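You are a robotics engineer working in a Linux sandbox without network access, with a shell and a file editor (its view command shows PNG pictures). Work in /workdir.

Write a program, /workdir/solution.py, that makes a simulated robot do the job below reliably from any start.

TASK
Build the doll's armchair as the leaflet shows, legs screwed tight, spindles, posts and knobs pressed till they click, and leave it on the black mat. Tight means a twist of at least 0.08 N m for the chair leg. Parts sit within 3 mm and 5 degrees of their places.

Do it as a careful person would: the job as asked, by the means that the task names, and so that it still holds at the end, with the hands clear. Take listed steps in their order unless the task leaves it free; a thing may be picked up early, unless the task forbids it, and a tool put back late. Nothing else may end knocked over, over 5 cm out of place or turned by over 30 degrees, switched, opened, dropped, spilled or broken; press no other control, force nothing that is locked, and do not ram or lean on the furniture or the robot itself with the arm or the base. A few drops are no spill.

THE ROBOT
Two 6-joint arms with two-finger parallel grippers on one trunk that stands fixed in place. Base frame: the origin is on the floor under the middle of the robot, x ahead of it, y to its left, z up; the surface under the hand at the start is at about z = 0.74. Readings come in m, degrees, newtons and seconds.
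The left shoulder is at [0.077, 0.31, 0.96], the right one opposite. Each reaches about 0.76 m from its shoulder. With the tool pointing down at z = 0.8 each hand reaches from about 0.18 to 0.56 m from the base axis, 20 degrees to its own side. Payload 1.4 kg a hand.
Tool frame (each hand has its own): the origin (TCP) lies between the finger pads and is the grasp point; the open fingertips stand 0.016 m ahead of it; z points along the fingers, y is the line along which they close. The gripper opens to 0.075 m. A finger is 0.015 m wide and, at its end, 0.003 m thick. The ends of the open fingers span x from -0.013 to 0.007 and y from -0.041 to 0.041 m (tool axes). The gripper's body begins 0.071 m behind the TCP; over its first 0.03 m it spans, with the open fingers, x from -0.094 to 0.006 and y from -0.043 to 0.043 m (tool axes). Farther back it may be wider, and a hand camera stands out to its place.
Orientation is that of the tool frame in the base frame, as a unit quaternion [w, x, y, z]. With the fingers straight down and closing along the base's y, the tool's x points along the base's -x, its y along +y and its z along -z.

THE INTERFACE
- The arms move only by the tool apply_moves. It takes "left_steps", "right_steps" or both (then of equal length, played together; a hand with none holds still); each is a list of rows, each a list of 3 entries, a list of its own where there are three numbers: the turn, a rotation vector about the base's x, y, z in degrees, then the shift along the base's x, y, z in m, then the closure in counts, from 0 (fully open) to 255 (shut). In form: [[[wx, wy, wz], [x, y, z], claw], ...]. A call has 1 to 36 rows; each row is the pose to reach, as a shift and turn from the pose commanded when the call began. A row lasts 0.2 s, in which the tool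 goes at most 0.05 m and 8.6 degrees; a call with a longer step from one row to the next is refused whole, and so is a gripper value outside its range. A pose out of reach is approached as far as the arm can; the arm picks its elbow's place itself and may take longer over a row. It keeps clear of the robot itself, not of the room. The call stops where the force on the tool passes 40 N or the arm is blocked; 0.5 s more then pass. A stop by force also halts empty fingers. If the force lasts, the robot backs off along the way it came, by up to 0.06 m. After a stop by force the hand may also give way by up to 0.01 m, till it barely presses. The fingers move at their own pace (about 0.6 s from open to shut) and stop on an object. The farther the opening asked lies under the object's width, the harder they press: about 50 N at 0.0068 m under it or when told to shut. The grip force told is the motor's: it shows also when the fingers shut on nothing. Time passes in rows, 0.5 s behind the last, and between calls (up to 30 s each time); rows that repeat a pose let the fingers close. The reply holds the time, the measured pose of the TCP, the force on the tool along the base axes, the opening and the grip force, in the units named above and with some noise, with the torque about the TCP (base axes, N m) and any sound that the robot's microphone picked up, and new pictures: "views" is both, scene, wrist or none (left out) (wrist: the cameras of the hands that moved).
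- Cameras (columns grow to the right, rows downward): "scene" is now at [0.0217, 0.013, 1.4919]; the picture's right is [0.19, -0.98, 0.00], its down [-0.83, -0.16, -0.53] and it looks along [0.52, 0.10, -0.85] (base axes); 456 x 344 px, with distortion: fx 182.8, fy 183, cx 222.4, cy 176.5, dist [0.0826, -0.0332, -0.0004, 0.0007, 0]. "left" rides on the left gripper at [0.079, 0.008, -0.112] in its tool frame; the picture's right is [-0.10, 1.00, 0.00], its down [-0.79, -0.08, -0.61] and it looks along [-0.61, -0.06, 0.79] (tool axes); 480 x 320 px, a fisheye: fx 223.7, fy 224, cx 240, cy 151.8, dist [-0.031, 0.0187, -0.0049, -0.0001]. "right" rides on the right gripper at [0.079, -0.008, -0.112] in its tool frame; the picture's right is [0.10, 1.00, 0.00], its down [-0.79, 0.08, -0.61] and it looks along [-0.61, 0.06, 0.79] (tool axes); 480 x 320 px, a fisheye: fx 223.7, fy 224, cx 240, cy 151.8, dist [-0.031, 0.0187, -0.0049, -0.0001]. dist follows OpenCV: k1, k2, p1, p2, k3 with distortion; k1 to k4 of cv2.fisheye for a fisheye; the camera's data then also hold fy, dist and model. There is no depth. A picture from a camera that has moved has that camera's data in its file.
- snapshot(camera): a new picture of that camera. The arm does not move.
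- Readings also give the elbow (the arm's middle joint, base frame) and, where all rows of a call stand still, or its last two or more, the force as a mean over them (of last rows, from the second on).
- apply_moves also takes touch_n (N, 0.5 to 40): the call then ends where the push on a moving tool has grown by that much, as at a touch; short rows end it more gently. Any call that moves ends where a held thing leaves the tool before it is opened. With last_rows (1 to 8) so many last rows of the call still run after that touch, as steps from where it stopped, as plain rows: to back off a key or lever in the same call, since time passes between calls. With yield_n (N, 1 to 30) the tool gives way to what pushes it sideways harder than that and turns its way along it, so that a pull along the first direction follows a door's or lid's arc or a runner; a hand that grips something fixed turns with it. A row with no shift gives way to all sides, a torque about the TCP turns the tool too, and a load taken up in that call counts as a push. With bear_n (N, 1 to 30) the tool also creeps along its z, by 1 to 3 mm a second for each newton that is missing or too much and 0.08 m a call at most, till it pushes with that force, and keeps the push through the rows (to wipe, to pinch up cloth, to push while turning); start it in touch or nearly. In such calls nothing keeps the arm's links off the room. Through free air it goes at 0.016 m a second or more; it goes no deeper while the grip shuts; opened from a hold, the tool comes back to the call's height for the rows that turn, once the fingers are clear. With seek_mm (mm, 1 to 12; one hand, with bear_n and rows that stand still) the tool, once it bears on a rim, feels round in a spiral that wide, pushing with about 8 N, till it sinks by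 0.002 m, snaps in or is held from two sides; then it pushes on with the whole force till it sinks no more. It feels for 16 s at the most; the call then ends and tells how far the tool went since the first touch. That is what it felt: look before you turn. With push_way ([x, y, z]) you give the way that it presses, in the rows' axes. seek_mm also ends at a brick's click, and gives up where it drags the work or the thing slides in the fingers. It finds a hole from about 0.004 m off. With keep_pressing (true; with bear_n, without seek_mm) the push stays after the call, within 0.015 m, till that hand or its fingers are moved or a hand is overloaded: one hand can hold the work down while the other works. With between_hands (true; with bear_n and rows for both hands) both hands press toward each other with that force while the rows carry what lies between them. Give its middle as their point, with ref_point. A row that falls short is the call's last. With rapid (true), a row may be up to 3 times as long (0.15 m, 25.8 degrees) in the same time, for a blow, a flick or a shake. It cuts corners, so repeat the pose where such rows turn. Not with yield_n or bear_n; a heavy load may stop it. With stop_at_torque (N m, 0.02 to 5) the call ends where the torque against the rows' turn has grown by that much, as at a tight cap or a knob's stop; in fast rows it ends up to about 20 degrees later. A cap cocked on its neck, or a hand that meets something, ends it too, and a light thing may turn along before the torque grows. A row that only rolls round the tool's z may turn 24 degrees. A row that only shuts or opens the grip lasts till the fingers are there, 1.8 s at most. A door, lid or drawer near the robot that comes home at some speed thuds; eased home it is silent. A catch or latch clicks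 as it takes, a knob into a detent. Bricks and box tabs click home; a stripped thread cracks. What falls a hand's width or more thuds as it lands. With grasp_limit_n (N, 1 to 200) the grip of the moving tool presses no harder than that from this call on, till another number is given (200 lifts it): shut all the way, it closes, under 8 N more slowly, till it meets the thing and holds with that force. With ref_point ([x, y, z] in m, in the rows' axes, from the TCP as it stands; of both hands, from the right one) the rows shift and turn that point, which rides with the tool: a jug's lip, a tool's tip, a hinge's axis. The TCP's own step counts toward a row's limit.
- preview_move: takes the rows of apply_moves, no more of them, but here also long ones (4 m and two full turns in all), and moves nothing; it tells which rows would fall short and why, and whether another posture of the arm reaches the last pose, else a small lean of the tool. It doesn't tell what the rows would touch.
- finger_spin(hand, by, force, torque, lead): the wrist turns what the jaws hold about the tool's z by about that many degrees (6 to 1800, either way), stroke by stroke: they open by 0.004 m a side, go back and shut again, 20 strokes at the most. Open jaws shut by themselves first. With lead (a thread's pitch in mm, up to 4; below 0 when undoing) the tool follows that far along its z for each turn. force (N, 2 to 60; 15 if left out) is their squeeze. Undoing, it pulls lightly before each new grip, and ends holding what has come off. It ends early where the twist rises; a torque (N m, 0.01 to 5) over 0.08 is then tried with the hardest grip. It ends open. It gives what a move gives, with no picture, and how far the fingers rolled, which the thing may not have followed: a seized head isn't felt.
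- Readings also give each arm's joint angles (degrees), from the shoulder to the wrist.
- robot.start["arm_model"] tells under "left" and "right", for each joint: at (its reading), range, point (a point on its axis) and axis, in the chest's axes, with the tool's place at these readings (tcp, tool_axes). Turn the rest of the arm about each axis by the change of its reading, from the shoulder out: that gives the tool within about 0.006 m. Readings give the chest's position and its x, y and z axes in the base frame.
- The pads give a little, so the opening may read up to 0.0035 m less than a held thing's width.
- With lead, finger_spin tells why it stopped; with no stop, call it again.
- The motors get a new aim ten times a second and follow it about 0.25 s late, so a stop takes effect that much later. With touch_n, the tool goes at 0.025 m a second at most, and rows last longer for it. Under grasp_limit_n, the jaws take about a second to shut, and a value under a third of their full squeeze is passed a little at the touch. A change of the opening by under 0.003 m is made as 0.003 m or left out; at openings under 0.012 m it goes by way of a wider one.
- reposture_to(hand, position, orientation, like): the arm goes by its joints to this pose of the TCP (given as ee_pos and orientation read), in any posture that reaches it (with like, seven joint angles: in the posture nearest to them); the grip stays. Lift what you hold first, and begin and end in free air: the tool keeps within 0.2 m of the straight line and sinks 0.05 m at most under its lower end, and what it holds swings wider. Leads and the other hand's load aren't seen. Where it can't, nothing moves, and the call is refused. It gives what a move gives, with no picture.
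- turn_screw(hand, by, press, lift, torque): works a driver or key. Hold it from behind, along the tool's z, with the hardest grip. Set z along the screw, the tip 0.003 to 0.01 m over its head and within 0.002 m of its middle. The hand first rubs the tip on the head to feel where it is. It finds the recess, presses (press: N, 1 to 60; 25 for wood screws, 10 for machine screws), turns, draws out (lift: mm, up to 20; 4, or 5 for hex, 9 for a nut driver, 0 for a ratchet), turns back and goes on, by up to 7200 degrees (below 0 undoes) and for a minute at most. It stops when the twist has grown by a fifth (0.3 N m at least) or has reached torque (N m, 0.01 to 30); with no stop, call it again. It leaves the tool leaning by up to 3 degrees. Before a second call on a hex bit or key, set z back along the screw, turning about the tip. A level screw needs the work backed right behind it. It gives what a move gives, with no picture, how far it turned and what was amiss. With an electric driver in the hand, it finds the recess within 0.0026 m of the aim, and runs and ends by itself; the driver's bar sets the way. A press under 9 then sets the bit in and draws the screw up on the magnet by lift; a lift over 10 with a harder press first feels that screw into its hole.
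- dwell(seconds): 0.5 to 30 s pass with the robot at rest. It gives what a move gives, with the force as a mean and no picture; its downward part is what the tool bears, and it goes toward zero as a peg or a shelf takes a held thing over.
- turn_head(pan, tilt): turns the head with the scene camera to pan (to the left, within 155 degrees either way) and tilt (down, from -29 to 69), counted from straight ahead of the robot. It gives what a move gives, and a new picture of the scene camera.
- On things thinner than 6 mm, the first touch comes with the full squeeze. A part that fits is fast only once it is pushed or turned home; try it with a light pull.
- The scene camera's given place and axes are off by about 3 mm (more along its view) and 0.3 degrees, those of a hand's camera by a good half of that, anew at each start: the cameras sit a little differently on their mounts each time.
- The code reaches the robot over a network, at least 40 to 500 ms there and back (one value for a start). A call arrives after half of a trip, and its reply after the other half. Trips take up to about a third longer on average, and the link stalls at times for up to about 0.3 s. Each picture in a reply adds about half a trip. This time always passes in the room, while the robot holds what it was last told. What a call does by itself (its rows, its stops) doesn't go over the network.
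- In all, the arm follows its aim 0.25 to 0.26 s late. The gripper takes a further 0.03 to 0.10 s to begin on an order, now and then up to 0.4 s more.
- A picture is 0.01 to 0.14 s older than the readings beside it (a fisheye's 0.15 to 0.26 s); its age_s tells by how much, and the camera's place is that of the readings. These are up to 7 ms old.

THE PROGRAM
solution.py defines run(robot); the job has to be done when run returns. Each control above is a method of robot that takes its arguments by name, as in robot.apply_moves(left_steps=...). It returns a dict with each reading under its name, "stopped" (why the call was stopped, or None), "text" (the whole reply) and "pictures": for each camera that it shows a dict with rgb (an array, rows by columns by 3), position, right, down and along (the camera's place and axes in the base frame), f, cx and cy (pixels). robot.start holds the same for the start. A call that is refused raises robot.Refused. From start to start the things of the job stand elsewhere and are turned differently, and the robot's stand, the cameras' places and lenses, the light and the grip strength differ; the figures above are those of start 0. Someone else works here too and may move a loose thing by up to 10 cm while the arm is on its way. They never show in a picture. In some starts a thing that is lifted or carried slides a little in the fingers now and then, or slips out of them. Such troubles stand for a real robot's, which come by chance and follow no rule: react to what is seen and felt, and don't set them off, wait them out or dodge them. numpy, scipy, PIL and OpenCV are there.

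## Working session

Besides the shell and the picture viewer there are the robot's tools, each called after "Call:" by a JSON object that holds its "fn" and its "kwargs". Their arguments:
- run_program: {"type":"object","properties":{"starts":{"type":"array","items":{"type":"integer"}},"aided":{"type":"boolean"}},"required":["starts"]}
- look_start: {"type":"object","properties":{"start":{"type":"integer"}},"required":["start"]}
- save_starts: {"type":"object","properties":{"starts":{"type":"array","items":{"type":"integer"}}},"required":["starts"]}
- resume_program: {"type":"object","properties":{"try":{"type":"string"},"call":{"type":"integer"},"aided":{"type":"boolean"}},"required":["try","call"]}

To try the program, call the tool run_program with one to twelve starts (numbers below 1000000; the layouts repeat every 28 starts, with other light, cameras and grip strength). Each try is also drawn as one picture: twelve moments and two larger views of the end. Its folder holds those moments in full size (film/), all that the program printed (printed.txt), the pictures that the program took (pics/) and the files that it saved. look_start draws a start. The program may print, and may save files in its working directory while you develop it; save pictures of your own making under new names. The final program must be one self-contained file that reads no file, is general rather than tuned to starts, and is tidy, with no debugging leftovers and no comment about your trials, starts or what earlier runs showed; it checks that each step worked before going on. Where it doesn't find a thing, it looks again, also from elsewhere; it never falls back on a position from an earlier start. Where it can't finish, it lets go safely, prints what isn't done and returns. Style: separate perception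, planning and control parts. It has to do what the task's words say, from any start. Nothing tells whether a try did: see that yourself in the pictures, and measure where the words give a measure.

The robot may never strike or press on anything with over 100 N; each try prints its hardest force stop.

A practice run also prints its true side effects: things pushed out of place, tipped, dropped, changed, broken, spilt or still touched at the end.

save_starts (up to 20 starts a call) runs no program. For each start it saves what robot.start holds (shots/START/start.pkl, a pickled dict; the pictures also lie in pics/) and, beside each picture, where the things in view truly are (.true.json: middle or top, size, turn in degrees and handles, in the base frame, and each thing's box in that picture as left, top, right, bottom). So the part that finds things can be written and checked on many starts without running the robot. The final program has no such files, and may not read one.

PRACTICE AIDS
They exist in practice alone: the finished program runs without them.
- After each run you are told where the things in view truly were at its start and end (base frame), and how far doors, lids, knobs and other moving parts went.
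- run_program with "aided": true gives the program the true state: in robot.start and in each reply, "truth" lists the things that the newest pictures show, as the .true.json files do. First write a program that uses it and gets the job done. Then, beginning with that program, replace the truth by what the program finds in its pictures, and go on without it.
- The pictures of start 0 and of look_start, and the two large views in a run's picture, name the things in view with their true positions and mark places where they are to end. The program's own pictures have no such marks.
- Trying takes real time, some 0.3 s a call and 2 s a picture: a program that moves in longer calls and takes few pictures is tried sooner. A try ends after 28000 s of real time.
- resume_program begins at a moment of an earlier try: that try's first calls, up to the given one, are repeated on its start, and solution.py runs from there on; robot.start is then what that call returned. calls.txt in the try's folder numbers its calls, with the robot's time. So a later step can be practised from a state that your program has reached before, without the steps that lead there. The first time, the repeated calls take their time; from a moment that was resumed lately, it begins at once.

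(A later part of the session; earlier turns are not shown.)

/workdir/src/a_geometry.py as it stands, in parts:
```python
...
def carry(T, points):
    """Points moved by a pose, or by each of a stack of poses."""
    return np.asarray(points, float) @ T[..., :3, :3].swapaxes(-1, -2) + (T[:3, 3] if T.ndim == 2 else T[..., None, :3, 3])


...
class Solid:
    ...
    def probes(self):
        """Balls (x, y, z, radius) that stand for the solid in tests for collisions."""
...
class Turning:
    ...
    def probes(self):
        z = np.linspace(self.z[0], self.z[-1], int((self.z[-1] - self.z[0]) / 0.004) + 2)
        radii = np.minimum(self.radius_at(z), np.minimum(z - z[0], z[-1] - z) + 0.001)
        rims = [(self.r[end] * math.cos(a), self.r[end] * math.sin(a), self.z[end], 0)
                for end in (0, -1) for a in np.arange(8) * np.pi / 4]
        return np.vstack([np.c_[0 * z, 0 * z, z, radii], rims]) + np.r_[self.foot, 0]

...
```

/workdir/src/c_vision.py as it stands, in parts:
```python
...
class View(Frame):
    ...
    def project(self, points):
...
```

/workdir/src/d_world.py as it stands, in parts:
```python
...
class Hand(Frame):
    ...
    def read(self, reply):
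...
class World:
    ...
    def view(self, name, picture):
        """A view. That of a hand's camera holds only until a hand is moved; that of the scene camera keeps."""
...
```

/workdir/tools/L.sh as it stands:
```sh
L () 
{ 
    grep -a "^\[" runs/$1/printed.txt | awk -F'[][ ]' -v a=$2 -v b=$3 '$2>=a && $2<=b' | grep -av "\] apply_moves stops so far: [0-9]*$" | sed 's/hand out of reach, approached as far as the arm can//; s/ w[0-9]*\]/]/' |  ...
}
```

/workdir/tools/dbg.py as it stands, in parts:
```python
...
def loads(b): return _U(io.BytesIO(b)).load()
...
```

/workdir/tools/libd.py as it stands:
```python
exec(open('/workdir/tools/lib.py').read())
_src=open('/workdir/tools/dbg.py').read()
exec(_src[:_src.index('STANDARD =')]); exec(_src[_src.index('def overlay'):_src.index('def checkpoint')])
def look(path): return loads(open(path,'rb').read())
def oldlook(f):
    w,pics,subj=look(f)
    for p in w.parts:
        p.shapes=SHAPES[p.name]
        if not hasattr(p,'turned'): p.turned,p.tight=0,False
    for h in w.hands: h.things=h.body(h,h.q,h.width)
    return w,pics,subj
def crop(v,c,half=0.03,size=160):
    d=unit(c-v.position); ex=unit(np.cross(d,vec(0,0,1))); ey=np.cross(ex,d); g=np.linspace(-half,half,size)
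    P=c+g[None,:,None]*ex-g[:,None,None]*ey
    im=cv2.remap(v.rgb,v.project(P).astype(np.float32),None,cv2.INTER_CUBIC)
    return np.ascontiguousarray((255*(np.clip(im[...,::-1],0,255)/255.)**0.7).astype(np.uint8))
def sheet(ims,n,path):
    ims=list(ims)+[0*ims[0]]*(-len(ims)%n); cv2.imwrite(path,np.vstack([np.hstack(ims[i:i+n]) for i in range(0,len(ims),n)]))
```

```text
[895 2141s w3017] look 0.81/747 | seat 0.72 r[-0.03 -0.    0.51] t[-0.6 -0.9  0. ]
[897 2145s w3019] ## undone []
[897 2145s w3020] ## END cpu 203

start 153: the program ran to its end; ended at 1849 s after 828 calls; force stops 0; side effects: none; picture: runs/022_start153/film.png
truly, at the start (base frame, m): black mat top [0.38, 0.088, 0.742], turned -90.0 degrees; chair seat middle [0.395, 0.095, 0.757], turned 89.0 degrees; chair arm middle [0.248, 0.259, 0.748], turned 14.0 degrees; chair arm middle [0.409, 0.328, 0.747], turned 16.0 degrees; crest rail middle [0.22, -0.013, 0.754], turned -115.0 degrees; chair leg middle [0.49, 0.427, 0.796], turned 90.0 degrees; chair leg middle [0.49, 0.371, 0.796], turned 90.0 degrees; chair leg middle [0.49, 0.315, 0.796], turned 90.0 degrees; chair leg middle [0.49, 0.259, 0.796], turned 90.0 degrees; dark back spindle middle [0.38, -0.102, 0.826], turned -90.0 degrees; dark back spindle middle [0.38, -0.147, 0.826], turned -90.0 degrees; dark back spindle middle [0.38, -0.193, 0.826], turned -90.0 degrees; tall back post middle [0.49, -0.196, 0.84], turned -90.0 degrees; tall back post middle [0.49, -0.245, 0.84], turned -90.0 degrees; short arm post middle [0.49, -0.1, 0.789], turned -90.0 degrees; short arm post middle [0.49, -0.148, 0.789], turned -90.0 degrees
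truly, at the end (base frame, m): chair seat middle [0.358, 0.079, 0.846], turned -91.0 degrees; chair arm middle [0.362, 0.015, 0.922], turned -91.0 degrees; chair arm middle [0.363, 0.142, 0.922], turned -90.0 degrees; crest rail middle [0.41, 0.078, 1.007], turned 89.0 degrees; chair leg middle [0.303, 0.143, 0.792], turned -76.0 degrees; chair leg middle [0.302, 0.015, 0.792], turned -165.0 degrees; dark back spindle middle [0.411, 0.108, 0.926], turned -44.0 degrees; dark back spindle middle [0.411, 0.078, 0.926], turned -16.0 degrees; dark back spindle middle [0.41, 0.048, 0.926], turned -31.0 degrees; tall back post middle [0.411, 0.142, 0.94], turned 12.0 degrees; tall back post middle [0.41, 0.014, 0.94], turned -31.0 degrees; short arm post middle [0.323, 0.143, 0.889], turned -30.0 degrees; short arm post middle [0.322, 0.015, 0.889], turned -30.0 degrees; acorn knob middle [0.41, 0.014, 1.034], turned 164.0 degrees; acorn knob middle [0.411, 0.142, 1.034], turned 148.0 degrees; red finial middle [0.32, 0.695, 0.751], turned -90.0 degrees
1] | r  r[ 0.09  0.1  -0.01] t[-0.6 -0.4  0.3] | knob 0.83 r[ 1.    1.33 -0.46] t[-0.4  0.1 -0.3] | seat 0.73 r[-0.   -0.06 -0.73] t[-1.8 -1.5 -0.2]
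[811 1802s w2658] left [0.4067 0.1419 1.0472] q [-20. -22. 154. -43. -10.  -2.] lag [ 0.2  0.8  0.7 -1.5 -0.4 -0.2] F [ 0.4 -0.4  2. ] M [ 0.04  0.05 -0.01] w 17.7 miss [ 0.3 -0.  -0.9] [ 0.1  0.4 -0.2]
[813 1802s w2661] look 0.80/582 0.88/267 | l  r[-0.04  0.21 -0.16] t[ 0.1 -0.1 -0.3] | r  r[-0.    0.    0.01] t[-0.   0.1  0.2] | knob 0.80 r[-0.25 -0.46  0.11] t[ 0.3 -0.   0.1] | seat 0.82 r[ 0.03 -0.05 -0.07] t[ 0.1  0.3 -0.1]
[813 1802s w2661]   settle True knob pins [[0.2, -0.2, 16.0]] tilt [-0.6  0.1  0.2] F [ 0.4 -0.4  2. ] click False
[814 1805s w2666] left [0.4065 0.1419 1.0407] q [-19. -20. 155. -47. -11.  -2.] lag [ 0.3  1.1  0.8 -0.8 -0.6  0.9] F [-1.5  0.1  2.5] M [0.01 0.12 0.  ] w 17.7 miss [ 0.2 -0.3  4.6] [-0.3 -0.7 -0.1]
[814 1805s w2666]   rel knob pins [[0.5, -0.2, 9.7]] tilt [ 0.1 -0.8 -0.1] F [-1.5  0.1  2.5] click False
[814 1805s w2666] ##   landed 12.0 knob pins [[0.5, -0.2, 9.7]] tilt [ 0.1 -0.8 -0.1] F [-1.5  0.1  2.5] click False
[816 1816s w2694] left [0.4058 0.1444 1.0338] q [-19. -20. 156. -46. -11.  -1.] lag [ 0.1  0.2  0.3 -1.7 -1.   0.3] F [ 2.  -0.9  3.3] M [0.06 0.08 0.05] w 17.7 miss [-0.5  2.2 -4.3] [0.6 0.6 0.4]
[816 1816s w2694]   rel knob pins [[-1.7, 1.8, 2.6]] tilt [0.2 0.8 0.4] F [ 2.  -0.9  3.3] click False
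[816 1816s w2694] ##   scrubbed knob pins [[-1.7, 1.8, 2.6]] tilt [0.2 0.8 0.4] F [ 2.  -0.9  3.3] click False
[816 1816s w2694] ##  engaged 12.0 knob pins [[-1.7, 1.8, 2.6]] tilt [0.2 0.8 0.4] F [ 2.  -0.9  3.3] click False
[817 1818s w2700] left [0.407  0.1438 1.0337] q [-19. -19. 157. -49. -10.  -2.] lag [-0.5  1.1  0.6 -0.7 -1.1 -0.1] F [-1.   2.   2.6] M [ 0.11  0.07 -0.02] w 17.7 miss [0.8 1.7 3.6] [-0.3 -0.6  0.5]
[817 1818s w2700]   rel knob pins [[-0.1, 1.9, 2.6]] tilt [ 0.  -0.7  0.5] F [-1.   2.   2.6] click False
[818 1826s w2719] apply_moves heard: snap
[818 1826s w2719] ##   push 19.0 knob pins [[0.0, 1.8, 1.4]] tilt [ 0.  -0.7  0.5] F [-0.5  0.9 -0.1] click True 
[821 1834s w2729] left [0.3625 0.1692 1.0326] q [-16. -36. 165. -41. -14.  -2.] lag [ 0.3 -0.5  0.6  1.2 -0.7 -0.2] F [ 1.9 -1.   0.3] M [ 0.   -0.1   0.02] w 29.9 miss [ 0.6 -0.3  2.4] [-0.2 -0.6 -0. ]
[821 1834s w2729] CHECKPOINT ## mounted knob
[826 1846s w2740] look 0.81/681 | seat 0.75 r[-0.02 -0.02  0.96] t[1.9 1.8 0.1]
[828 1849s w2741] ## undone []
[828 1849s w2741] ## END cpu 188

start 155: the program ran to its end; ended at 1680 s after 781 calls; force stops 0; side effects: none; picture: runs/022_start155/film.png
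truly, at the start (base frame, m): black mat top [0.43, 0.038, 0.742], turned -90.0 degrees; chair seat middle [0.403, 0.033, 0.757], turned 87.0 degrees; chair arm middle [0.397, 0.224, 0.747], turned 33.0 degrees; chair arm middle [0.361, 0.426, 0.747], turned 79.0 degrees; crest rail middle [0.678, -0.295, 0.753], turned -130.0 degrees; chair leg middle [0.54, 0.377, 0.796], turned 90.0 degrees; chair leg middle [0.54, 0.321, 0.796], turned 90.0 degrees; chair leg middle [0.54, 0.265, 0.796], turned 90.0 degrees; chair leg middle [0.54, 0.209, 0.796], turned 90.0 degrees; dark back spindle middle [0.43, -0.152, 0.826], turned -90.0 degrees; dark back spindle middle [0.43, -0.197, 0.826], turned -90.0 degrees; dark back spindle middle [0.43, -0.243, 0.826], turned -90.0 degrees; tall back post middle [0.54, -0.246, 0.84], turned -90.0 degrees; tall back post middle [0.54, -0.295, 0.84], turned -90.0 degrees; short arm post middle [0.54, -0.15, 0.789], turned -90.0 degrees; short arm post middle [0.54, -0.198, 0.789], turned -90.0 degrees
truly, at the end (base frame, m): chair seat middle [0.438, 0.033, 0.846], turned -136.0 degrees; chair arm middle [0.488, 0.074, 0.922], turned -136.0 degrees; chair arm middle [0.395, -0.015, 0.922], turned -136.0 degrees; crest rail middle [0.475, -0.005, 1.007], turned -136.0 degrees; chair leg middle [0.446, 0.117, 0.792], turned -121.0 degrees; chair leg middle [0.354, 0.028, 0.792], turned 150.0 degrees; chair leg middle [0.433, -0.054, 0.792], turned -76.0 degrees; chair leg middle [0.525, 0.035, 0.792], turned -46.0 degrees; dark back spindle middle [0.497, 0.015, 0.926], turned -61.0 degrees; dark back spindle middle [0.475, -0.005, 0.926], turned -48.0 degrees; dark back spindle middle [0.453, -0.026, 0.926], turned -51.0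 degrees; tall back post middle [0.521, 0.039, 0.94], turned -33.0 degrees; tall back post middle [0.429, -0.05, 0.94], turned -50.0 degrees; short arm post middle [0.46, 0.102, 0.889], turned -47.0 degrees; short arm post middle [0.368, 0.013, 0.889], turned -61.0 degrees; acorn knob middle [0.521, 0.039, 1.034], turned 161.0 degrees
0.26 0.3 ] t[-0.1 -0.5 -1.5] | knob 0.67 r[ 0.43  0.64 -1.07] t[ 0.8 -0.1  0.2] | seat 0.77 r[ 0.03 -0.05  0.25] t[-0.  -0.7 -0.1]
[761 1633s w2425] left [ 0.425  -0.0486  1.0469] q [-59.  10. 125. -52.  46.  -1.] lag [-0.2  1.   0.2 -0.5  0.   0.2] F [1.3 0.7 3. ] M [ 0.12  0.05 -0.01] w 17.8 miss [-1.3 -0.8 -1.3] [ 0.   0.1 -0. ]
[763 1633s w2428] look 0.78/533 0.82/686 | l  r[0.02 0.26 0.22] t[ 0.2  0.5 -0.3] | r  r[ 0.   -0.01 -0.2 ] t[ 0.2 -0.3  0.1] | knob 0.76 r[ 0.38 -0.39  0.79] t[-0.2  0.2  0.1] | seat 0.80 r[-0.03  0.   -0.23] t[-0.3 -0.3  0.2]
[767 1638s w2434]   settle False knob pins [[-0.7, -0.6, 15.1]] tilt [ 0.  -0.   0.3] F [-1.8  4.   0. ] click False
[768 1640s w2437] left [ 0.4254 -0.0488  1.0424] q [-59.  11. 126. -54.  45.  -2.] lag [ 0.3  1.4  0.7 -0.2 -1.1 -0.3] F [ 0.1 -0.3  2.7] M [0.12 0.03 0.04] w 17.8 miss [-0.5 -1.1  6. ] [-0.7 -0.5  0.2]
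[768 1640s w2437]   rel knob pins [[-0.0, -1.3, 11.0]] tilt [-0.6 -0.7  0.2] F [ 0.1 -0.3  2.7] click False
[768 1640s w2437] ##   landed 12.0 knob pins [[-0.0, -1.3, 11.0]] tilt [-0.6 -0.7  0.2] F [ 0.1 -0.3  2.7] click False
[769 1648s w2454] left [ 0.4246 -0.0481  1.0343] q [-59.  11. 126. -53.  45.  -2.] lag [-0.2  0.6  0.1 -0.5 -0.2 -0. ] F [ 0.9 -1.5  3.5] M [0.1  0.   0.05] w 17.8 miss [-1.3 -0.4 -4.2] [0.3 0.4 0.2]
[769 1648s w2454]   rel knob pins [[-1.2, -0.6, 2.8]] tilt [0.1 0.4 0.2] F [ 0.9 -1.5  3.5] click False
[769 1648s w2454] ##   scrubbed knob pins [[-1.2, -0.6, 2.8]] tilt [0.1 0.4 0.2] F [ 0.9 -1.5  3.5] click False
[769 1648s w2454] ##  engaged 12.0 knob pins [[-1.2, -0.6, 2.8]] tilt [0.1 0.4 0.2] F [ 0.9 -1.5  3.5] click False
[770 1650s w2459] left [ 0.4247 -0.049   1.0344] q [-59.  12. 127. -55.  45.  -2.] lag [ 0.3  1.4  0.5 -0.6 -0.9  0.7] F [0.2 0.3 2.4] M [0.05 0.05 0.02] w 17.8 miss [-1.2 -1.3  4. ] [-0.5 -0.2 -0. ]
[770 1650s w2459]   rel knob pins [[-0.8, -1.6, 3.0]] tilt [-0.4 -0.3 -0. ] F [0.2 0.3 2.4] click False
[771 1657s w2478] apply_moves heard: snap
[771 1657s w2478] ##   push 19.0 knob pins [[-0.5, -1.3, 1.9]] tilt [ 0.1 -1.1 -0.2] F [-1.1 -0.3  1.5] click True 
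[774 1663s w2487] left [ 0.3729 -0.0363  1.032 ] q [-66.   5. 136. -60.  51.   0.] lag [-0.1 -0.5  0.4 -0.5 -0.1  0.4] F [ 1.8 -3.2 -0.9] M [ 0.02  0.02 -0.03] w 29.8 miss [-1.4 -0.8  0.8] [ 0.  -0.1  0.1]
[774 1663s w2487] CHECKPOINT ## mounted knob
[779 1678s w2499] look 0.81/789 | seat 0.72 r[-0.02 -0.04 -0.49] t[ 0.5 -0.9  0. ]
[781 1680s w2501] ## undone []
[781 1680s w2501] ## END cpu 126
```

```bash
cd /workdir; sort -k2 -n -r /tmp/mem.log | head -3; pkill -f "while true"; for d in runs/022_start*; do echo $d $(grep -ac "travel miss" $d/printed.txt) $(grep -ac "thud" $d/printed.txt); grep -a "## TROUBLE" $d/printed.txt | cut -c1-170; done; grep -a "## .*arm\|identify.*arm" runs/022_start132/printed.txt | cut -c1-190 | head -40; ls runs/022_start132
```

```text
00:29:29 1876 2108 181036 180224 
00:29:09 1868 2116 181036 180224 
00:25:28 1868 2116 180872 179708 
runs/022_start129 0 0
runs/022_start130 0 0
[47 143s w252] ## TROUBLE a pose is out of the left hand's reach travel < travel < put_down < set_down < clear_ground < persist
[49 152s w270] ## TROUBLE a pose is out of the left hand's reach travel < travel < put_down < set_down < clear_ground < persist
[51 162s w287] ## TROUBLE a pose is out of the left hand's reach travel < travel < put_down < set_down < clear_ground < persist
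[53 171s w304] ## TROUBLE a pose is out of the left hand's reach travel < travel < put_down < set_down < clear_ground < persist
[55 180s w321] ## TROUBLE a pose is out of the left hand's reach travel < travel < put_down < set_down < clear_ground < persist
[448 1163s w1619] ## TROUBLE the knob is not where it should be look < take < take_as_planned < pick_up < clear_ground < persist
runs/022_start131 0 0
runs/022_start132 2 0
[705 1684s w2363] ## TROUBLE the arm is not where it should be check < travel < present < mount < persist
runs/022_start133 0 0
runs/022_start134 0 0
runs/022_start135 0 0
[468 1024s w1529] ## TROUBLE the spindle is not where it should be look < take < take_as_planned < pick_up < bring < mount < persist
[815 1762s w2500] ## TROUBLE the crest is not home verify < insert < mount < persist
[830 1784s w2531] ## TROUBLE the crest is not where it should be look < verify < insert < mount < persist
[903 1943s w2793] ## TROUBLE the knob is not home verify < insert < mount < persist
runs/022_start136 0 0
runs/022_start138 0 0
runs/022_start139 0 0
runs/022_start153 0 0
runs/022_start155 0 0
[30 66s w105] identify 0.43 arm loose [ 0.339 -0.35   0.747] x55 z[0. 0. 1.]
[32 72s w118] identify 0.95 arm loose [0.377 0.302 0.747] x23 z[0. 0. 1.]
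[32 72s w118] ##  inspect [0.382 0.306 0.747] True arm loose [0.377 0.302 0.747] x23 z[0. 0. 1.]
[34 77s w126] identify 0.97 arm loose [0.283 0.191 0.747] x-20 z[0. 0. 1.]
[34 77s w126] ##  inspect [0.283 0.195 0.747] True arm loose [0.283 0.191 0.747] x-20 z[0. 0. 1.]
[48 111s w194] ##  took left  arm held [0.283 0.192 0.747] x-20 z[0. 0. 1.] lean 0 w 26.9
[55 127s w213] ##  put down arm loose [0.29  0.175 0.747] x-30 z[0. 0. 1.]
[57 131s w219] identify 0.93 arm loose [0.29  0.174 0.747] x-30 z[0. 0. 1.]
[57 131s w219] ##  inspect [0.29  0.175 0.747] True arm loose [0.29  0.174 0.747] x-30 z[0. 0. 1.]
[387 918s w1366] ##  took left  arm held [0.291 0.174 0.747] x-30 z[0. 0. 1.] lean 0 w 26.9
[394 933s w1383] ##  put down arm loose [0.289 0.174 0.747] x-30 z[0. 0. 1.]
[396 937s w1388] identify 0.94 arm loose [0.289 0.174 0.747] x-30 z[0. 0. 1.]
[396 937s w1388] ##  inspect [0.289 0.174 0.747] True arm loose [0.289 0.174 0.747] x-30 z[0. 0. 1.]
[644 1530s w2131] ##  took left  arm held [0.29  0.175 0.747] x-30 z[0. 0. 1.] lean 0 w 26.9
[653 1555s w2167] ##  put down arm loose [0.289 0.14  0.747] x-90 z[0. 0. 1.]
[655 1559s w2174] identify 0.96 arm loose [0.289 0.14  0.747] x-90 z[0. 0. 1.]
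[655 1559s w2174] ##  inspect [0.289 0.14  0.747] True arm loose [0.289 0.14  0.747] x-90 z[0. 0. 1.]
[663 1577s w2196] ##  took left  arm held [0.29  0.139 0.747] x-90 z[-0.  0.  1.] lean 37 w 26.9
[674 1602s w2240] ##  engaged 118.0 arm pins [[-38.9, 0.7, 111.1], [49.1, 0.9, 111.3]] tilt [ 0.  -0.1  0.1] F [ 4.1 -2.1  2.1] click False
[678 1610s w2253] ##   landed 80.0 arm pins [[-37.4, 0.4, 78.3], [50.6, 0.3, 79.9]] tilt [ 0.5 -1.  -0. ] F [ 3.9 -2.9  4.5] click False
[680 1622s w2272] ##   scrubbed arm pins [[-44.9, 1.1, 61.9], [43.0, 2.6, 58.2]] tilt [0.1 2.4 1. ] F [ 4.3 -2.5  0.7] click False
[680 1622s w2272] ##  engaged 80.0 arm pins [[-44.9, 1.1, 61.9], [43.0, 2.6, 58.2]] tilt [0.1 2.4 1. ] F [ 4.3 -2.5  0.7] click False
[688 1636s w2297] ##  engaged 16.0 arm pins [[-39.9, 0.1, 8.0], [48.1, 0.2, 7.8]] tilt [-0.1  0.1  0.1] F [-0.1 -0.3  1.5] click False
[690 1645s w2313] ##   push 4.0 arm pins [[-38.6, 0.0, 0.3], [49.4, 0.1, 1.1]] tilt [ 0.1 -0.6  0.1] F [0.  0.3 2.6] click False 
[691 1653s w2327] ##   push 8.0 arm pins [[-38.5, -0.4, 0.3], [49.5, -0.5, 1.1]] tilt [ 0.1 -0.6 -0. ] F [ 2.4 -1.1  3.7] click False 
[696 1660s w2338] CHECKPOINT ## mounted arm
[703 1676s w2354] ##  took left  arm held [0.376 0.3   0.747] x23 z[-0.  0.  1.] lean 38 w 26.2
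[705 1684s w2363] ## TROUBLE the arm is not where it should be check < travel < present < mount < persist
[711 1694s w2374] ##  inspect [0.446 0.151 0.915] False arm
[716 1711s w2389] identify 0.97 arm loose [0.427 0.205 0.747] x-12 z[0. 0. 1.]
[716 1711s w2389] ##  inspect [0.428 0.208 0.747] True arm loose [0.427 0.205 0.747] x-12 z[0. 0. 1.]
[723 1727s w2405] ##  took left  arm held [0.427 0.207 0.747] x-12 z[-0.  0.  1.] lean 37 w 26.9
[736 1754s w2443] ##  engaged 118.0 arm pins [[-40.5, -0.4, 109.6], [47.5, -0.5, 108.9]] tilt [ 0.   0.5 -0.1] F [ 2.2 -4.2  0.6] click False
[742 1763s w2456] ##  engaged 80.0 arm pins [[-39.9, 0.1, 69.0], [48.1, 0.2, 68.9]] tilt [0.1 0.1 0.1] F [ 3.1 -4.4  1.3] click False
[746 1771s w2472] ##  engaged 16.0 arm pins [[-39.5, -0.2, 8.1], [48.5, -0.1, 8.3]] tilt [ 0.  -0.1  0. ] F [-0.2 -0.9  1.2] click False
[752 1780s w2487] CHECKPOINT ## mounted arm
calls.txt
ck
film
film.png
log.pkl
look
pics
printed.txt
solution.py
```

```bash
cd /workdir; ls runs/022_start132/pics | wc -l; ls runs/022_start132/pics | head -5; ls runs/022_start132/look | awk -F. '$1>=695 && $1<=725' | tr '\n' ' '; grep -n "^ *\(69[89]\|70[0-9]\|71[0-9]\|72[0-2]\)" runs/022_start132/calls.txt | cut -c1-140 | head -30
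```

```text
494
000_left.json
000_left.png
000_right.json
000_right.png
000_scene.json
0696.jpg 0696.pkl 0699.jpg 0699.pkl 0701.jpg 0701.pkl 0711.jpg 0711.pkl 0716.jpg 0716.pkl 0719.jpg 0719.pkl 0721.jpg 0721.pkl 698:698 1667.3 s apply_moves
699:699 1667.6 s snapshot
700:700 1670.8 s apply_moves
701:701 1671.1 s snapshot
702:702 1674.8 s apply_moves
703:703 1676.2 s apply_moves
704:704 1679.8 s apply_moves
705:705 1683.6 s apply_moves
706:706 1684.8 s apply_moves
707:707 1686.3 s apply_moves
708:708 1687.5 s apply_moves
709:709 1690.7 s apply_moves
710:710 1694.3 s apply_moves
711:711 1694.6 s snapshot
712:712 1699.4 s apply_moves
713:713 1705.1 s apply_moves
714:714 1705.4 s snapshot
715:715 1711.4 s apply_moves
716:716 1711.7 s snapshot
717:717 1717.8 s apply_moves
718:718 1719.2 s apply_moves
719:719 1719.5 s snapshot
720:720 1722.4 s apply_moves
721:721 1722.7 s snapshot
722:722 1726.0 s apply_moves
```

```bash
cd /workdir; cat > tools/t96.py <<'EOF'
exec(open('/workdir/tools/libd.py').read())
ims = []
for spec in sys.argv[1:]:
    run, n = spec.split(':')
    w, pics, subj = loads(open(f'runs/{run}/look/{n}.pkl','rb').read())
    name = list(pics)[0]; v = w.view(name, pics[name]); part = subj[0]
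    u = v.project(carry(part.T, part.probes[:, :3])) if hasattr(v, 'project') else None
    u = u[0] if isinstance(u, tuple) else u
    c = ((u.min(0) + u.max(0)) / 2).astype(int); im = np.pad(pics[name]['rgb'], ((120, 120), (120, 120), (0, 0)))[c[1]+10:c[1]+230, c[0]+10:c[0]+230]
    ims.append(cv2.resize(im[::-1, ::-1, ::-1].copy(), None, fx=3, fy=3, interpolation=cv2.INTER_CUBIC))
cv2.imwrite('view/arm_cmp.png', np.vstack([np.hstack(ims[:2]), np.hstack(ims[2:4])]))
EOF
python3 tools/t96.py 022_start132:0699 022_start132:0701 022_start132:0719 022_start132:0721
```

```text
(no output)
```

View /workdir/view/arm_cmp.png

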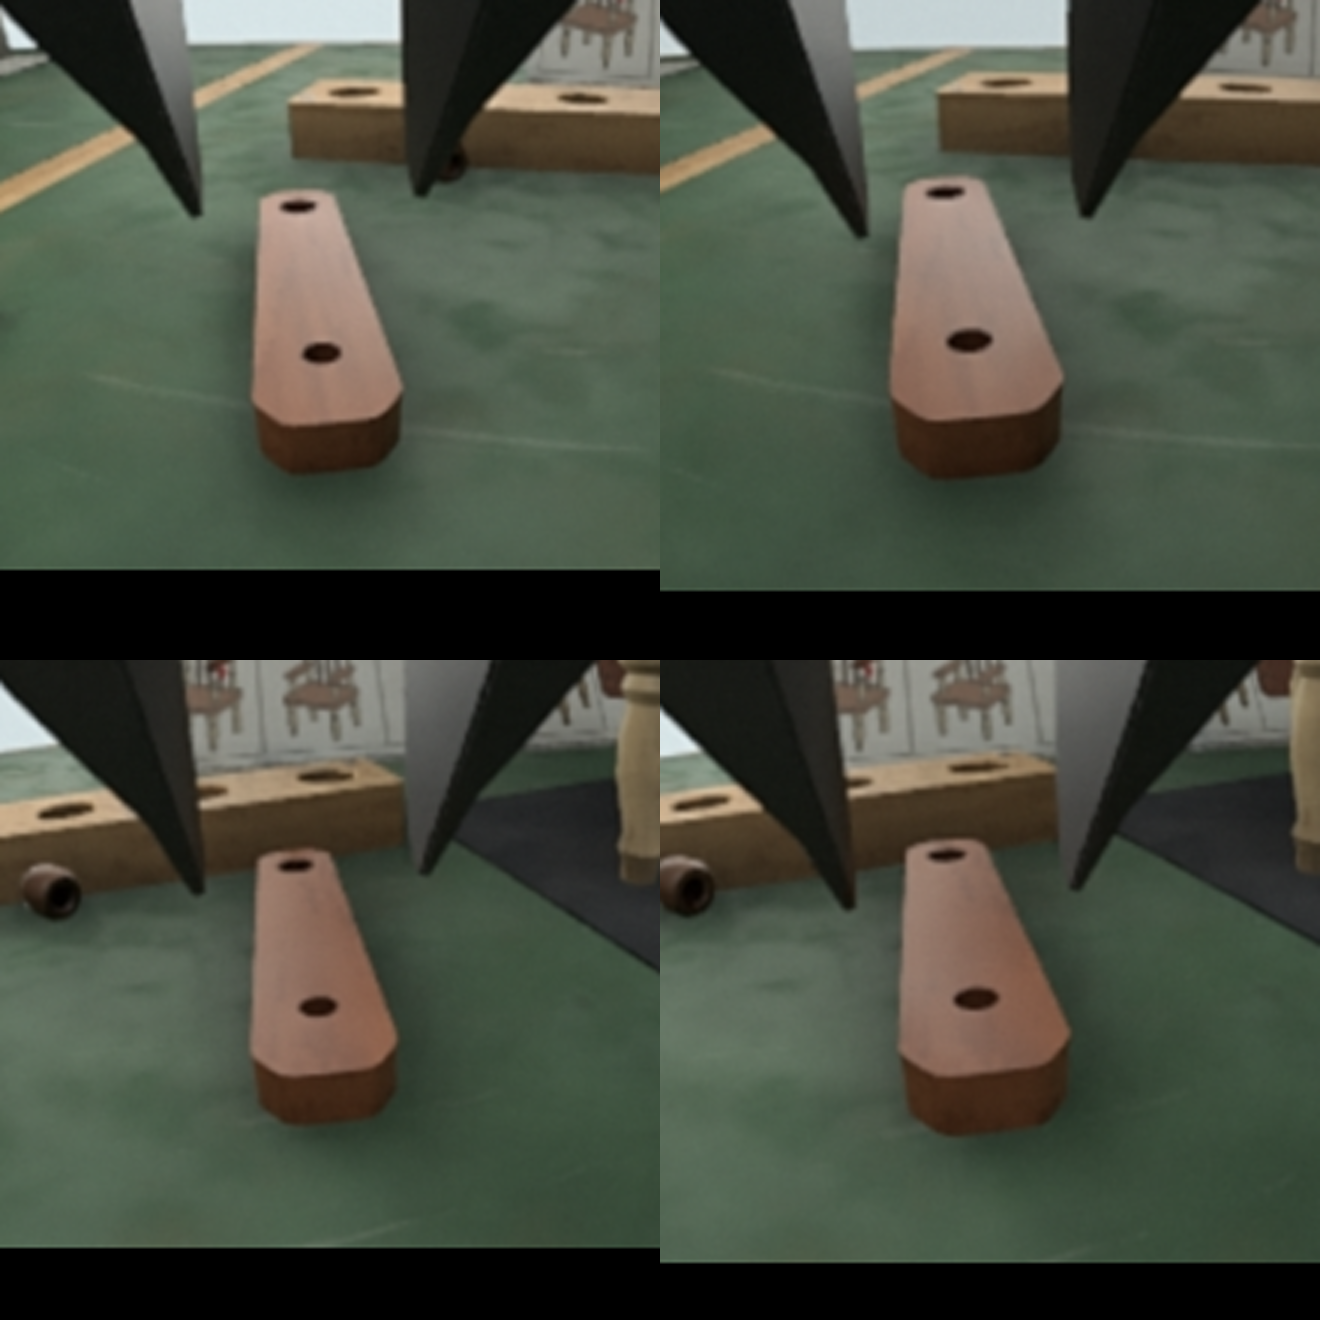

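```bash
cd /workdir; . tools/L.sh; L 022_start130 36 66 210; echo; L 022_start130 436 462 210
```

```text
[36 92s] look 0.93/509 | l  r[-0.29  0.3   0.27] t[-0.1  0.8  0.6]
[36 92s] identify 0.92 knob loose [0.201 0.078 0.749] x-25 z[ 0.91 -0.42  0.  ]
[36 92s] ##  inspect [0.204 0.078 0.753] True knob loose [0.201 0.078 0.749] x-25 z[ 0.91 -0.42  0.  ]
[39 102s] look 0.95/272 | l  r[ 0.56  0.   -0.28] t[-0.  -1.3 -0.4]
[39 102s] identify 0.95 knob loose [0.202 0.403 0.749] x-178 z[-1.   -0.04  0.  ]
[39 102s] ##  inspect [0.207 0.401 0.753] True knob loose [0.202 0.403 0.749] x-178 z[-1.   -0.04  0.  ]
[39 102s] CHECKPOINT ## ready
[42 131s] look 0.97/563 | l  r[ 0.13 -0.43  0.03] t[-2.4 -0.5  1.7] | knob 0.94 r[ 0.28 -0.    0.  ] t[-0.   0.  -0.3]
[43 134s] left [0.2221 0.0791 0.7825] q [-38.  45. 102.  58. -19. -32.] lag [-0.4  1.3 -0.3 -0.4 -1.  -0. ] F [ 0.2 -0.8  0.7] M [ 0.04 -0.02 -0.03] w 42.1 miss [-0.9  0.7 -0.8] [ 0.4 -0.4  0.1]
[44 134s] look 0.97/468 | l  r[ 0.09 -0.04 -0.03] t[-0.4  0.1  0.7] | knob 0.95 r[ 0.39 -0.01 -0.  ] t[-0.  -0.1  0.1]
[45 138s] left [0.2097 0.0786 0.7586] q [-39.  48. 105.  53. -20. -32.] lag [-0.7  1.   0.4 -0.9 -0.7 -0.5] F [1.5 1.5 2.7] M [ 0.   -0.04 -0.01] w 42.1 miss [1.2 0.3 0.1] [ 0.1 -0.   0.1]
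[45 138s]   settle True [1.2 0.3 0.1]
[46 140s] ##  took left askew knob held [0.201 0.077 0.749] x-25 z[ 0.9  -0.43  0.  ] lean 30 w 19.9
[47 143s] left [0.2079 0.077  0.7927] q [-39.  42. 105.  58. -20. -33.] lag [-0.2 -0.2 -1.   1.   0.1  0.3] F [ 0.3 -0.3 -0.9] M [-0.03  0.    0.03] w 19.9 miss [-0.1 -0.2 -0.8] [-0.1 -0.1  0. ]
[47 143s] ## TROUBLE a pose is out of the left hand's reach travel < travel < put_down < set_down < clear_ground < persist
[49 152s] ## TROUBLE a pose is out of the left hand's reach travel < travel < put_down < set_down < clear_ground < persist
[51 162s] ## TROUBLE a pose is out of the left hand's reach travel < travel < put_down < set_down < clear_ground < persist
[53 171s] ## TROUBLE a pose is out of the left hand's reach travel < travel < put_down < set_down < clear_ground < persist
[55 180s] ## TROUBLE a pose is out of the left hand's reach travel < travel < put_down < set_down < clear_ground < persist
[60 199s] look 0.96/446 | l  r[-0.28  0.02  0.16] t[0.3 0.4 0.2]
[60 199s]   settle True [-0.9  1.   0.6]
[61 202s] left [0.2087 0.0785 0.7637] q [-39.  46. 106.  53. -20. -33.] lag [ 0.3  1.4 -0.4 -0.4 -0.9  0.1] F [-0.4 -0.2  0.7] M [ 0.06  0.01 -0.05] w 19.9 miss [0.6 0.2 0.2] [-0.1 -0.5 -0.2]
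[62 204s] left [0.209  0.0783 0.7589] q [-39.  48. 105.  53. -20. -33.] lag [ 0.3  1.3 -0.5 -1.1 -0.9 -0.2] F [-2.3  1.   2.4] M [-0.02 -0.08 -0.05] w 19.9 miss [ 0.9 -0.   1.4] [ 0.2 -0.1 -0.1]
[64 209s] left [0.2335 0.0783 0.8046] q [-37.  44.  98.  64. -19. -30.] lag [ 0.4 -0.2 -1.1  0.6  0.6  0.8] F [ 1.3 -1.  -2. ] M [-0.07  0.01  0.09] w 39.8 miss [-2.   0.3  0.2] [ 0.2  0.2 -0.1]
[64 209s] ##  put down knob loose [0.202 0.078 0.749] x-25 z[ 0.9  -0.43  0.  ]

[436 1115s] left [0.3264 0.1051 0.8205] q [-36.  19. 120.  26.   2. -11.] lag [ 0.1  0.2 -0.4 -0.2 -1.   2.8] F [ 2.6 -1.6  5.2] M [ 0.12 -0.02  0.39] w 21.5 miss [ 0.4 -0.1  0.5] [-0.4 -0.3  2.3]
[437 1115s] look 0.91/1229 | l  r[-0.08 -0.12 -0.05] t[-0.5  0.  -0.3] | seat 0.85 r[-0.08 -0.01 -3.19] t[-3.7 -3.1  0. ]
[438 1118s] left [0.3271 0.1051 0.8204] q [-36.  19. 120.  26.  -2.   1.] lag [-0.1  1.2 -1.   0.5 -0.6  1.9] F [-3.1  0.6  5.2] M [ 0.05 -0.06  0.34] w 21.5 miss [ 0.8 -0.5  0.4] [-0.3  0.1  1.4]
[439 1118s] look 0.86/1036 | l  r[-0.15  0.07 -0.12] t[0.3 0.2 0. ] | seat 0.75 r[ 0.02  0.02 -3.55] t[-4.2 -3.6  0.2]
[440 1120s] left [0.3277 0.106  0.82  ] q [-36.  19. 120.  27.  -4.  12.] lag [-0.3  1.3 -0.8  0.8 -1.2  2.8] F [-1.8  0.2  6.5] M [-0.04  0.01  0.43] w 21.5 miss [ 0.9 -0.1  0.2] [-0.  -0.2  2.4]
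[441 1120s] look 0.91/860 | l  r[-0.08  0.05 -0.18] t[ 0.3  0.5 -0. ] | seat 0.85 r[ 0.05 -0.04  1.47] t[1.1 0.3 0.1]
[443 1127s] left [0.3172 0.1181 0.8769] q [-35.  10. 117.  39.  -4.  13.] lag [ 0.1 -0.1 -1.2  0.9 -0.4  0.5] F [-0.9 -0.1 -2.4] M [ 0.   -0.06  0.05] w 39.4 miss [ 1.1 -0.2  0.4] [-0.3 -0.2  0. ]
[443 1127s] ##  screwed 1116.0 seat loose [0.409 0.079 0.751] x-67 z[-0.  0. -1.]
[443 1127s] CHECKPOINT ## mounted leg
[448 1163s] look 0.91/318 | l  r[0.28 0.26 0.17] t[-0.4  0.5 -0.3] | knob 0.34 r[ 9.32 -0.03 -0.  ] t[ 0.  -0.7  2.8]
[448 1163s] look 0.91/318 | l  r[0.28 0.25 0.17] t[-0.4  0.4 -0.3] | knob 0.34 r[10.71 -0.02 -0.  ] t[ 0.2 -0.8  3. ]
[448 1163s] look 0.97/283 | l  r[0.29 0.25 0.17] t[-0.4  0.5 -0.3]
[448 1163s] ## TROUBLE the knob is not where it should be look < take < take_as_planned < pick_up < clear_ground < persist
[451 1171s] left [0.2301 0.1294 0.847 ] q [-15.  12. 136.  41. -30. -71.] lag [ 0.  -0.3 -0.6  0.   0.7  0.6] F [-1.1 -1.1 -2.3] M [-0.06  0.    0.08] w 43.7 miss [ 2.2 -1.1  2.6] [-0.3 -0.1  0.1]
[454 1178s] look 0.92/560 | l  r[-0.18  0.14 -0.02] t[0.4 0.3 0.4]
[454 1178s] identify 0.81 knob loose [0.204 0.072 0.749] x13 z[0.97 0.23 0.  ]
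[456 1182s] look 0.95/340 | l  r[-0.07  0.05  0.03] t[-0.3  0.2  0.1]
[456 1182s] identify 0.88 knob loose [0.203 0.072 0.749] x174 z[ 0.93 -0.11 -0.34]
[456 1182s] ##  inspect [0.202 0.078 0.749] True knob loose [0.203 0.072 0.749] x174 z[ 0.93 -0.11 -0.34]
[459 1215s] look 0.94/332 | l  r[0.22 0.25 0.02] t[ 0.2  0.4 -0.2] | knob 0.74 r[3.46 0.01 1.26] t[ 0.1  0.3 -0.3]
[460 1218s] left [0.216  0.0886 0.7828] q [-26.  26. 139.  21. -31. -79.] lag [-0.5  1.1 -1.  -0.6 -0.7  0.7] F [-1.5  1.4  1.9] M [0.07 0.02 0.02] w 46.4 miss [ 0.8 -0.9 -0.5] [ 0.1 -0.1 -0. ]
[461 1218s] look 0.97/353 | l  r[ 0.17 -0.06  0.12] t[-0.1 -1.1  0.2] | knob 0.87 r[-1.75  0.02 -0.64] t[-0.1 -1.1  0.3]
[462 1222s] left [0.2061 0.0783 0.7584] q [-29.  30. 142.  11. -31. -85.] lag [-0.7  1.5 -0.3 -0.8 -0.8 -0.4] F [1.4 1.3 2. ] M [ 0.08 -0.11  0.02] w 46.4 miss [-1.1  1.4  0.1] [0.3 0.1 0.1]
[462 1222s]   settle True [-1.1  1.4  0.1]
```

```bash
cd /workdir; . tools/L.sh; L 022_start135 800 850 200 | grep -v " rel "; echo;  L 022_start135 893 903 260
```

```text
[800 1738s] look 0.75/464 | r  r[-0.05 -0.18 -0.16] t[0.4 0.2 0.4] | crest 0.66 r[-0.02 -0.04  0.01] t[-0.   0.1 -0. ] | seat 0.75 r[-0.05 -0.06 -0.05] t[ 0.3 -0.5  0.1]
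[803 1741s]   settle True crest pins [[0.3, 64.4, 41.0], [0.2, -63.6, 40.9]] tilt [ 0.  -0.1 -0. ] F [ 2.1  2.4 -0.3] click False
[804 1744s] right [0.4718 0.0991 1.0456] q [45. 34. 56. 39. -1.  2.] lag [-0.2 -0.2  0.3 -0.4  0.7 -0. ] F [2.  2.2 2.8] M [ 0.   -0.01  0.02] w 19.2 miss [0.9 0.4 3.2] [ 0.3 -0.4 -0. ]
[804 1744s] ##  engaged 38.0 crest pins [[0.4, 65.1, 34.8], [0.3, -62.9, 33.6]] tilt [ 0.5 -0.1 -0. ] F [2.  2.2 2.8] click False
[805 1747s] right [0.4709 0.0985 1.0281] q [45. 33. 61. 34. -1.  2.] lag [-0.   0.1 -0.3 -0.3  0.8  0.3] F [3.5 3.1 1.3] M [-0.09  0.05  0.03] w 19.2 miss [-0.1 -0.3  1.7] [ 0.1 -0.4 -0.1]
[806 1747s] look 0.73/484 | r  r[-0.07 -0.06 -0.05] t[0.5 0.3 0.2] | crest 0.63 r[-0.01 -0.02  0.02] t[-0.  0. -0.] | seat 0.74 r[-0.11 -0.04  0.16] t[-0.  -0.4  0.1]
[809 1750s]   settle True crest pins [[-0.1, 64.4, 12.2], [-0.2, -63.6, 12.7]] tilt [-0.2  0.  -0. ] F [1.1 0.8 0.5] click False
[810 1753s] right [0.4713 0.0989 1.0123] q [45. 34. 64. 32. -1.  2.] lag [-0.3 -0.6  0.3 -0.8  0.7 -0.1] F [6.3 7.3 2.5] M [-0.02  0.05  0.  ] w 19.2 miss [ 0.4  0.  -2.2] [-0.3  0.1  0.1]
[810 1753s] ##  engaged 10.0 crest pins [[0.2, 64.2, 0.4], [0.4, -63.8, 1.1]] tilt [-0.3 -0.2  0.1] F [6.3 7.3 2.5] click False
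[811 1755s] right [0.4715 0.0992 1.0109] q [45. 33. 65. 31. -1.  2.] lag [-0.2 -0.2 -0.  -0.3  0.7  0.6] F [4.5 3.5 2. ] M [-0.04  0.05  0.01] w 19.2 miss [0.5 0.3 0.4] [ 0.2 -0.1 -0.1]
[814 1762s] right [0.435  0.0648 1.0554] q [45. 22. 72. 35. -1.  2.] lag [ 0.1 -0.6  0.7  0.1  0.4  0.4] F [3.3 3.  2.3] M [ 0.01 -0.04  0.01] w 31.2 miss [1.1 0.6 0.6] [ 0.1  0.1 -0.2]
[815 1762s] look 0.70/530 | r  r[-0.01  0.08 -0.01] t[ 0.5  0.4 -0. ] | crest 0.56 r[-0.95 -1.47  0.2 ] t[-0.1  0.  -2. ] | seat 0.63 r[ 0.01  0.05 -0.04] t[-0.6  0.8 -0. ]
[815 1762s] ## TROUBLE the crest is not home verify < insert < mount < persist
[820 1768s] look 0.97/129 | r  r[ 0.04  0.03 -0.07] t[ 0.6  0.7 -0.7] | crest 0.95 r[-0.12  0.43  0.04] t[-0.1  0.3 -0.2]
[821 1771s] right [0.4309 0.0647 1.024 ] q [45. 13. 97.  8. -2.  2.] lag [-0.7  1.5 -1.8  0.1  1.1  0.6] F [-3.5 -2.4 -1.2] M [-0.06  0.   -0.01] w 38.2 miss [-1.   2.3  1.1] [ 0.3 -0.5  0. ]
[822 1771s] look 0.94/113 | r  r[-0.21  0.02  0.07] t[-0.2  0.8 -0. ] | crest 0.92 r[ 0.05 -0.07  0.  ] t[ 0.2 -0.1 -0. ]
[823 1774s] right [0.4504 0.0818 1.0099] q [45. 19. 92.  7. -1.  1.] lag [-0.4  1.1 -1.  -0.7  0.6 -0.2] F [-3.  -1.9 -1.6] M [ 0.    0.05 -0.04] w 38.2 miss [0.5 2.7 1.8] [ 0.2 -0.2  0.3]
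[824 1775s]   settle True [ 0.8  1.4 -0.9]
[825 1776s] ##  took right  crest held [0.471 0.1   1.006] x-46 z[-0.    0.03  1.  ] lean 59 w 19.3
[826 1778s] right [0.4511 0.0799 1.0078] q [45. 19. 94.  5. -1.  2.] lag [-0.3 -0.4  0.4 -0.9  0.9  0.7] F [3.8 3.1 0.8] M [-0.12  0.05  0.03] w 19.3 miss [ 0.5  0.1 -0. ] [-0.2 -0.  -0.2]
[829 1784s] right [0.4299 0.0604 1.0556] q [45. 11. 93. 13. -1.  3.] lag [-0.3 -0.2 -0.7  0.2  0.6  0.4] F [3.6 3.6 1.5] M [-0.05  0.08  0.03] w 31.3 miss [0.8 1.1 5. ] [ 0.4 -0.4  0. ]
[830 1784s] look 0.63/387 | r  r[ 0.04  0.31 -0.08] t[ 0.6 -0.1 -0.1] | crest 0.42 r[-0.24  0.4  -0.18] t[ 0.2 -0.2 -0.3] | seat 0.56 r[0.07 0.07 0.12] t[-0.6  0.6 -0. ]
[830 1784s] look 0.63/386 | r  r[ 0.04  0.31 -0.08] t[ 0.6 -0.1 -0.2] | crest 0.43 r[-0.31  0.35 -0.23] t[ 0.3 -0.8 -0.2] | seat 0.56 r[0.06 0.06 0.16] t[-0.6  0.8 -0. ]
[830 1784s] look 0.62/388 | r  r[ 0.05  0.3  -0.1 ] t[ 0.7  0.  -0. ] | seat 0.55 r[0.07 0.11 0.08] t[-0.6  0.6  0. ]
[830 1784s] ## TROUBLE the crest is not where it should be look < verify < insert < mount < persist
[834 1792s] look 0.88/687 | l  r[ 0.11 -0.04  0.1 ] t[-0.4  0.5 -0.9] | crest 0.83 r[-0.38  0.13 -0.01] t[-0.2  0.1  0.3] | seat 0.86 r[ 0.13 -0.07 -0.13] t[ 0.6 -0.3 -0.1]
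[838 1801s] look 0.59/331 | r  r[ 0.05 -0.06 -0.01] t[-1.   1.  -0.7] | crest 0.43 r[-0.05  0.13 -0.14] t[ 0.2  0.1 -0.3]
[839 1803s] right [0.4554 0.0859 1.0333] q [45. 28. 68. 32. -0.  3.] lag [-0.4  1.5 -1.4 -0.3  0.7 -0.2] F [-3.8 -3.8 -1.8] M [-0.05  0.04 -0.04] w 38.2 miss [-0.2  1.6  2.6] [ 0.3 -0.4  0.2]
[840 1803s] look 0.69/341 | r  r[-0.03 -0.   -0.08] t[-0.3  0.3 -0.1] | crest 0.59 r[0.04 0.17 0.12] t[-0.1 -0.2 -0.1]
[841 1806s] right [0.4699 0.1    1.0125] q [45. 33. 65. 31. -0.  3.] lag [-0.2  1.4 -1.3 -0.7  0.7  0.4] F [-3.6 -3.8 -2.5] M [-0.11  0.04  0.03] w 38.2 miss [-1.2  0.9  0.9] [ 0.  -0.  -0.1]
[841 1806s]   settle True [-1.2  0.9  0.9]
[842 1807s] ##  took right  crest held [0.47  0.1   1.008] x-46 z[ 0.01 -0.    1.  ] lean 49 w 19.2
[843 1809s] right [0.4711 0.0998 1.0135] q [45. 33. 66. 30. -0.  3.] lag [-0.3  0.  -0.  -0.4 -0.3 -0.4] F [3.2 4.8 2.6] M [-0.07  0.12  0.02] w 19.2 miss [-0.5  0.2  1.3] [ 0.3 -0.   0.1]
[846 1816s] right [0.4398 0.0687 1.0514] q [45. 22. 73. 33. -0.  2.] lag [-0.1 -0.4  0.2  0.9 -0.  -0.1] F [3.2 3.7 1.3] M [ 0.08 -0.03  0.03] w 31.2 miss [ 1.6  0.7 -0.9] [-0.  -0.3  0. ]
[847 1816s] look 0.71/533 | r  r[ 0.08  0.02 -0.06] t[ 0.7 -0.1  0.5] | crest 0.58 r[-0.82 -0.36  0.2 ] t[-0.  -0.1 -1.2] | seat 0.65 r[-0.06 -0.01  0.04] t[-0.9  0.1  0.1]
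[847 1816s] CHECKPOINT ## mounted crest
[850 1822s] look 0.97/323 | l  r[-0.01 -0.04 -0.07] t[-1.  -0.7  0.9] | knob 0.80 r[2.46 0.01 0.89] t[ 0.1 -0.  -0.3]

[893 1914s] left [0.4179 0.0501 1.0392] q [-58.  32.  90.  55.  76.  90.] lag [ 0.2  0.9  1.5 -1.4 -1.2  0.7] F [-0.6 -1.   4.6] M [-0.06  0.16 -0.03] w 18.4 miss [ 0.6 -0.8  6.2] [ 0.1 -1.2  0.2]
[893 1914s]   rel knob pins [[-0.4, 1.1, 5.3]] tilt [0.5 1.1 0.2] F [-0.6 -1.   4.6] click False
[894 1921s] ##   push 19.0 knob pins [[-0.4, 0.6, 5.1]] tilt [1.2 1.6 0.4] F [0.4 2.  1.3] click False 
[895 1928s] ##   push 25.0 knob pins [[-0.7, 1.0, 4.7]] tilt [1.4 1.6 0.4] F [-0.8  3.3  1.6] click False 
[896 1933s] apply_moves stopped in row 21 (left hand): the arm was blocked (hand on something outside); the commanded pose is now the measured one
[896 1933s] ##   push 32.0 knob pins [[-0.9, 1.5, 5.2]] tilt [1.4 3.2 0.6] F [-0.9 -1.2  3.9] click False stopped in row 21 (left hand): the arm was blocked (hand on something outside); the commanded pose is now the measured one
[899 1935s] look 0.84/729 0.79/492 | l  r[-0.08 -0.02 -0.05] t[ 0.1 -0.  -0.3] | r  r[-0.02  0.17  0.  ] t[ 0.2  0.2 -0.1] | knob 0.73 r[-1.66 -2.21 -0.47] t[ 0.  -0.3 -0.6] | seat 0.76 r[ 0.23 -0.    1.24] t[-0.5 -0.5  0.4]
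[901 1943s] left [0.3762 0.0224 1.0277] q [-65.  38.  80.  79.  71.  70.] lag [-0.7  2.3 -3.6  6.7  3.1 -6.4] F [0.1 5.3 0.5] M [ 0.02 -0.05  0.01] w 30.4 miss [  1.2  -0.7 -14.4] [-0.7  3.6 -0.5]
[903 1943s] look 0.82/969 0.79/582 | l  r[-0.08 -0.02 -0.19] t[-0.8  0.1  0.2] | r  r[-0.02 -0.01 -0.04] t[ 0.2  0.1 -0.5] | knob 0.90 r[-0.06  1.3   0.  ] t[0.4 0.4 2.7] | seat 0.76 r[-0.19 -0.   -0.09] t[ 0.1  0.  -0. ]
[903 1943s] ## TROUBLE the knob is not home verify < insert < mount < persist
```

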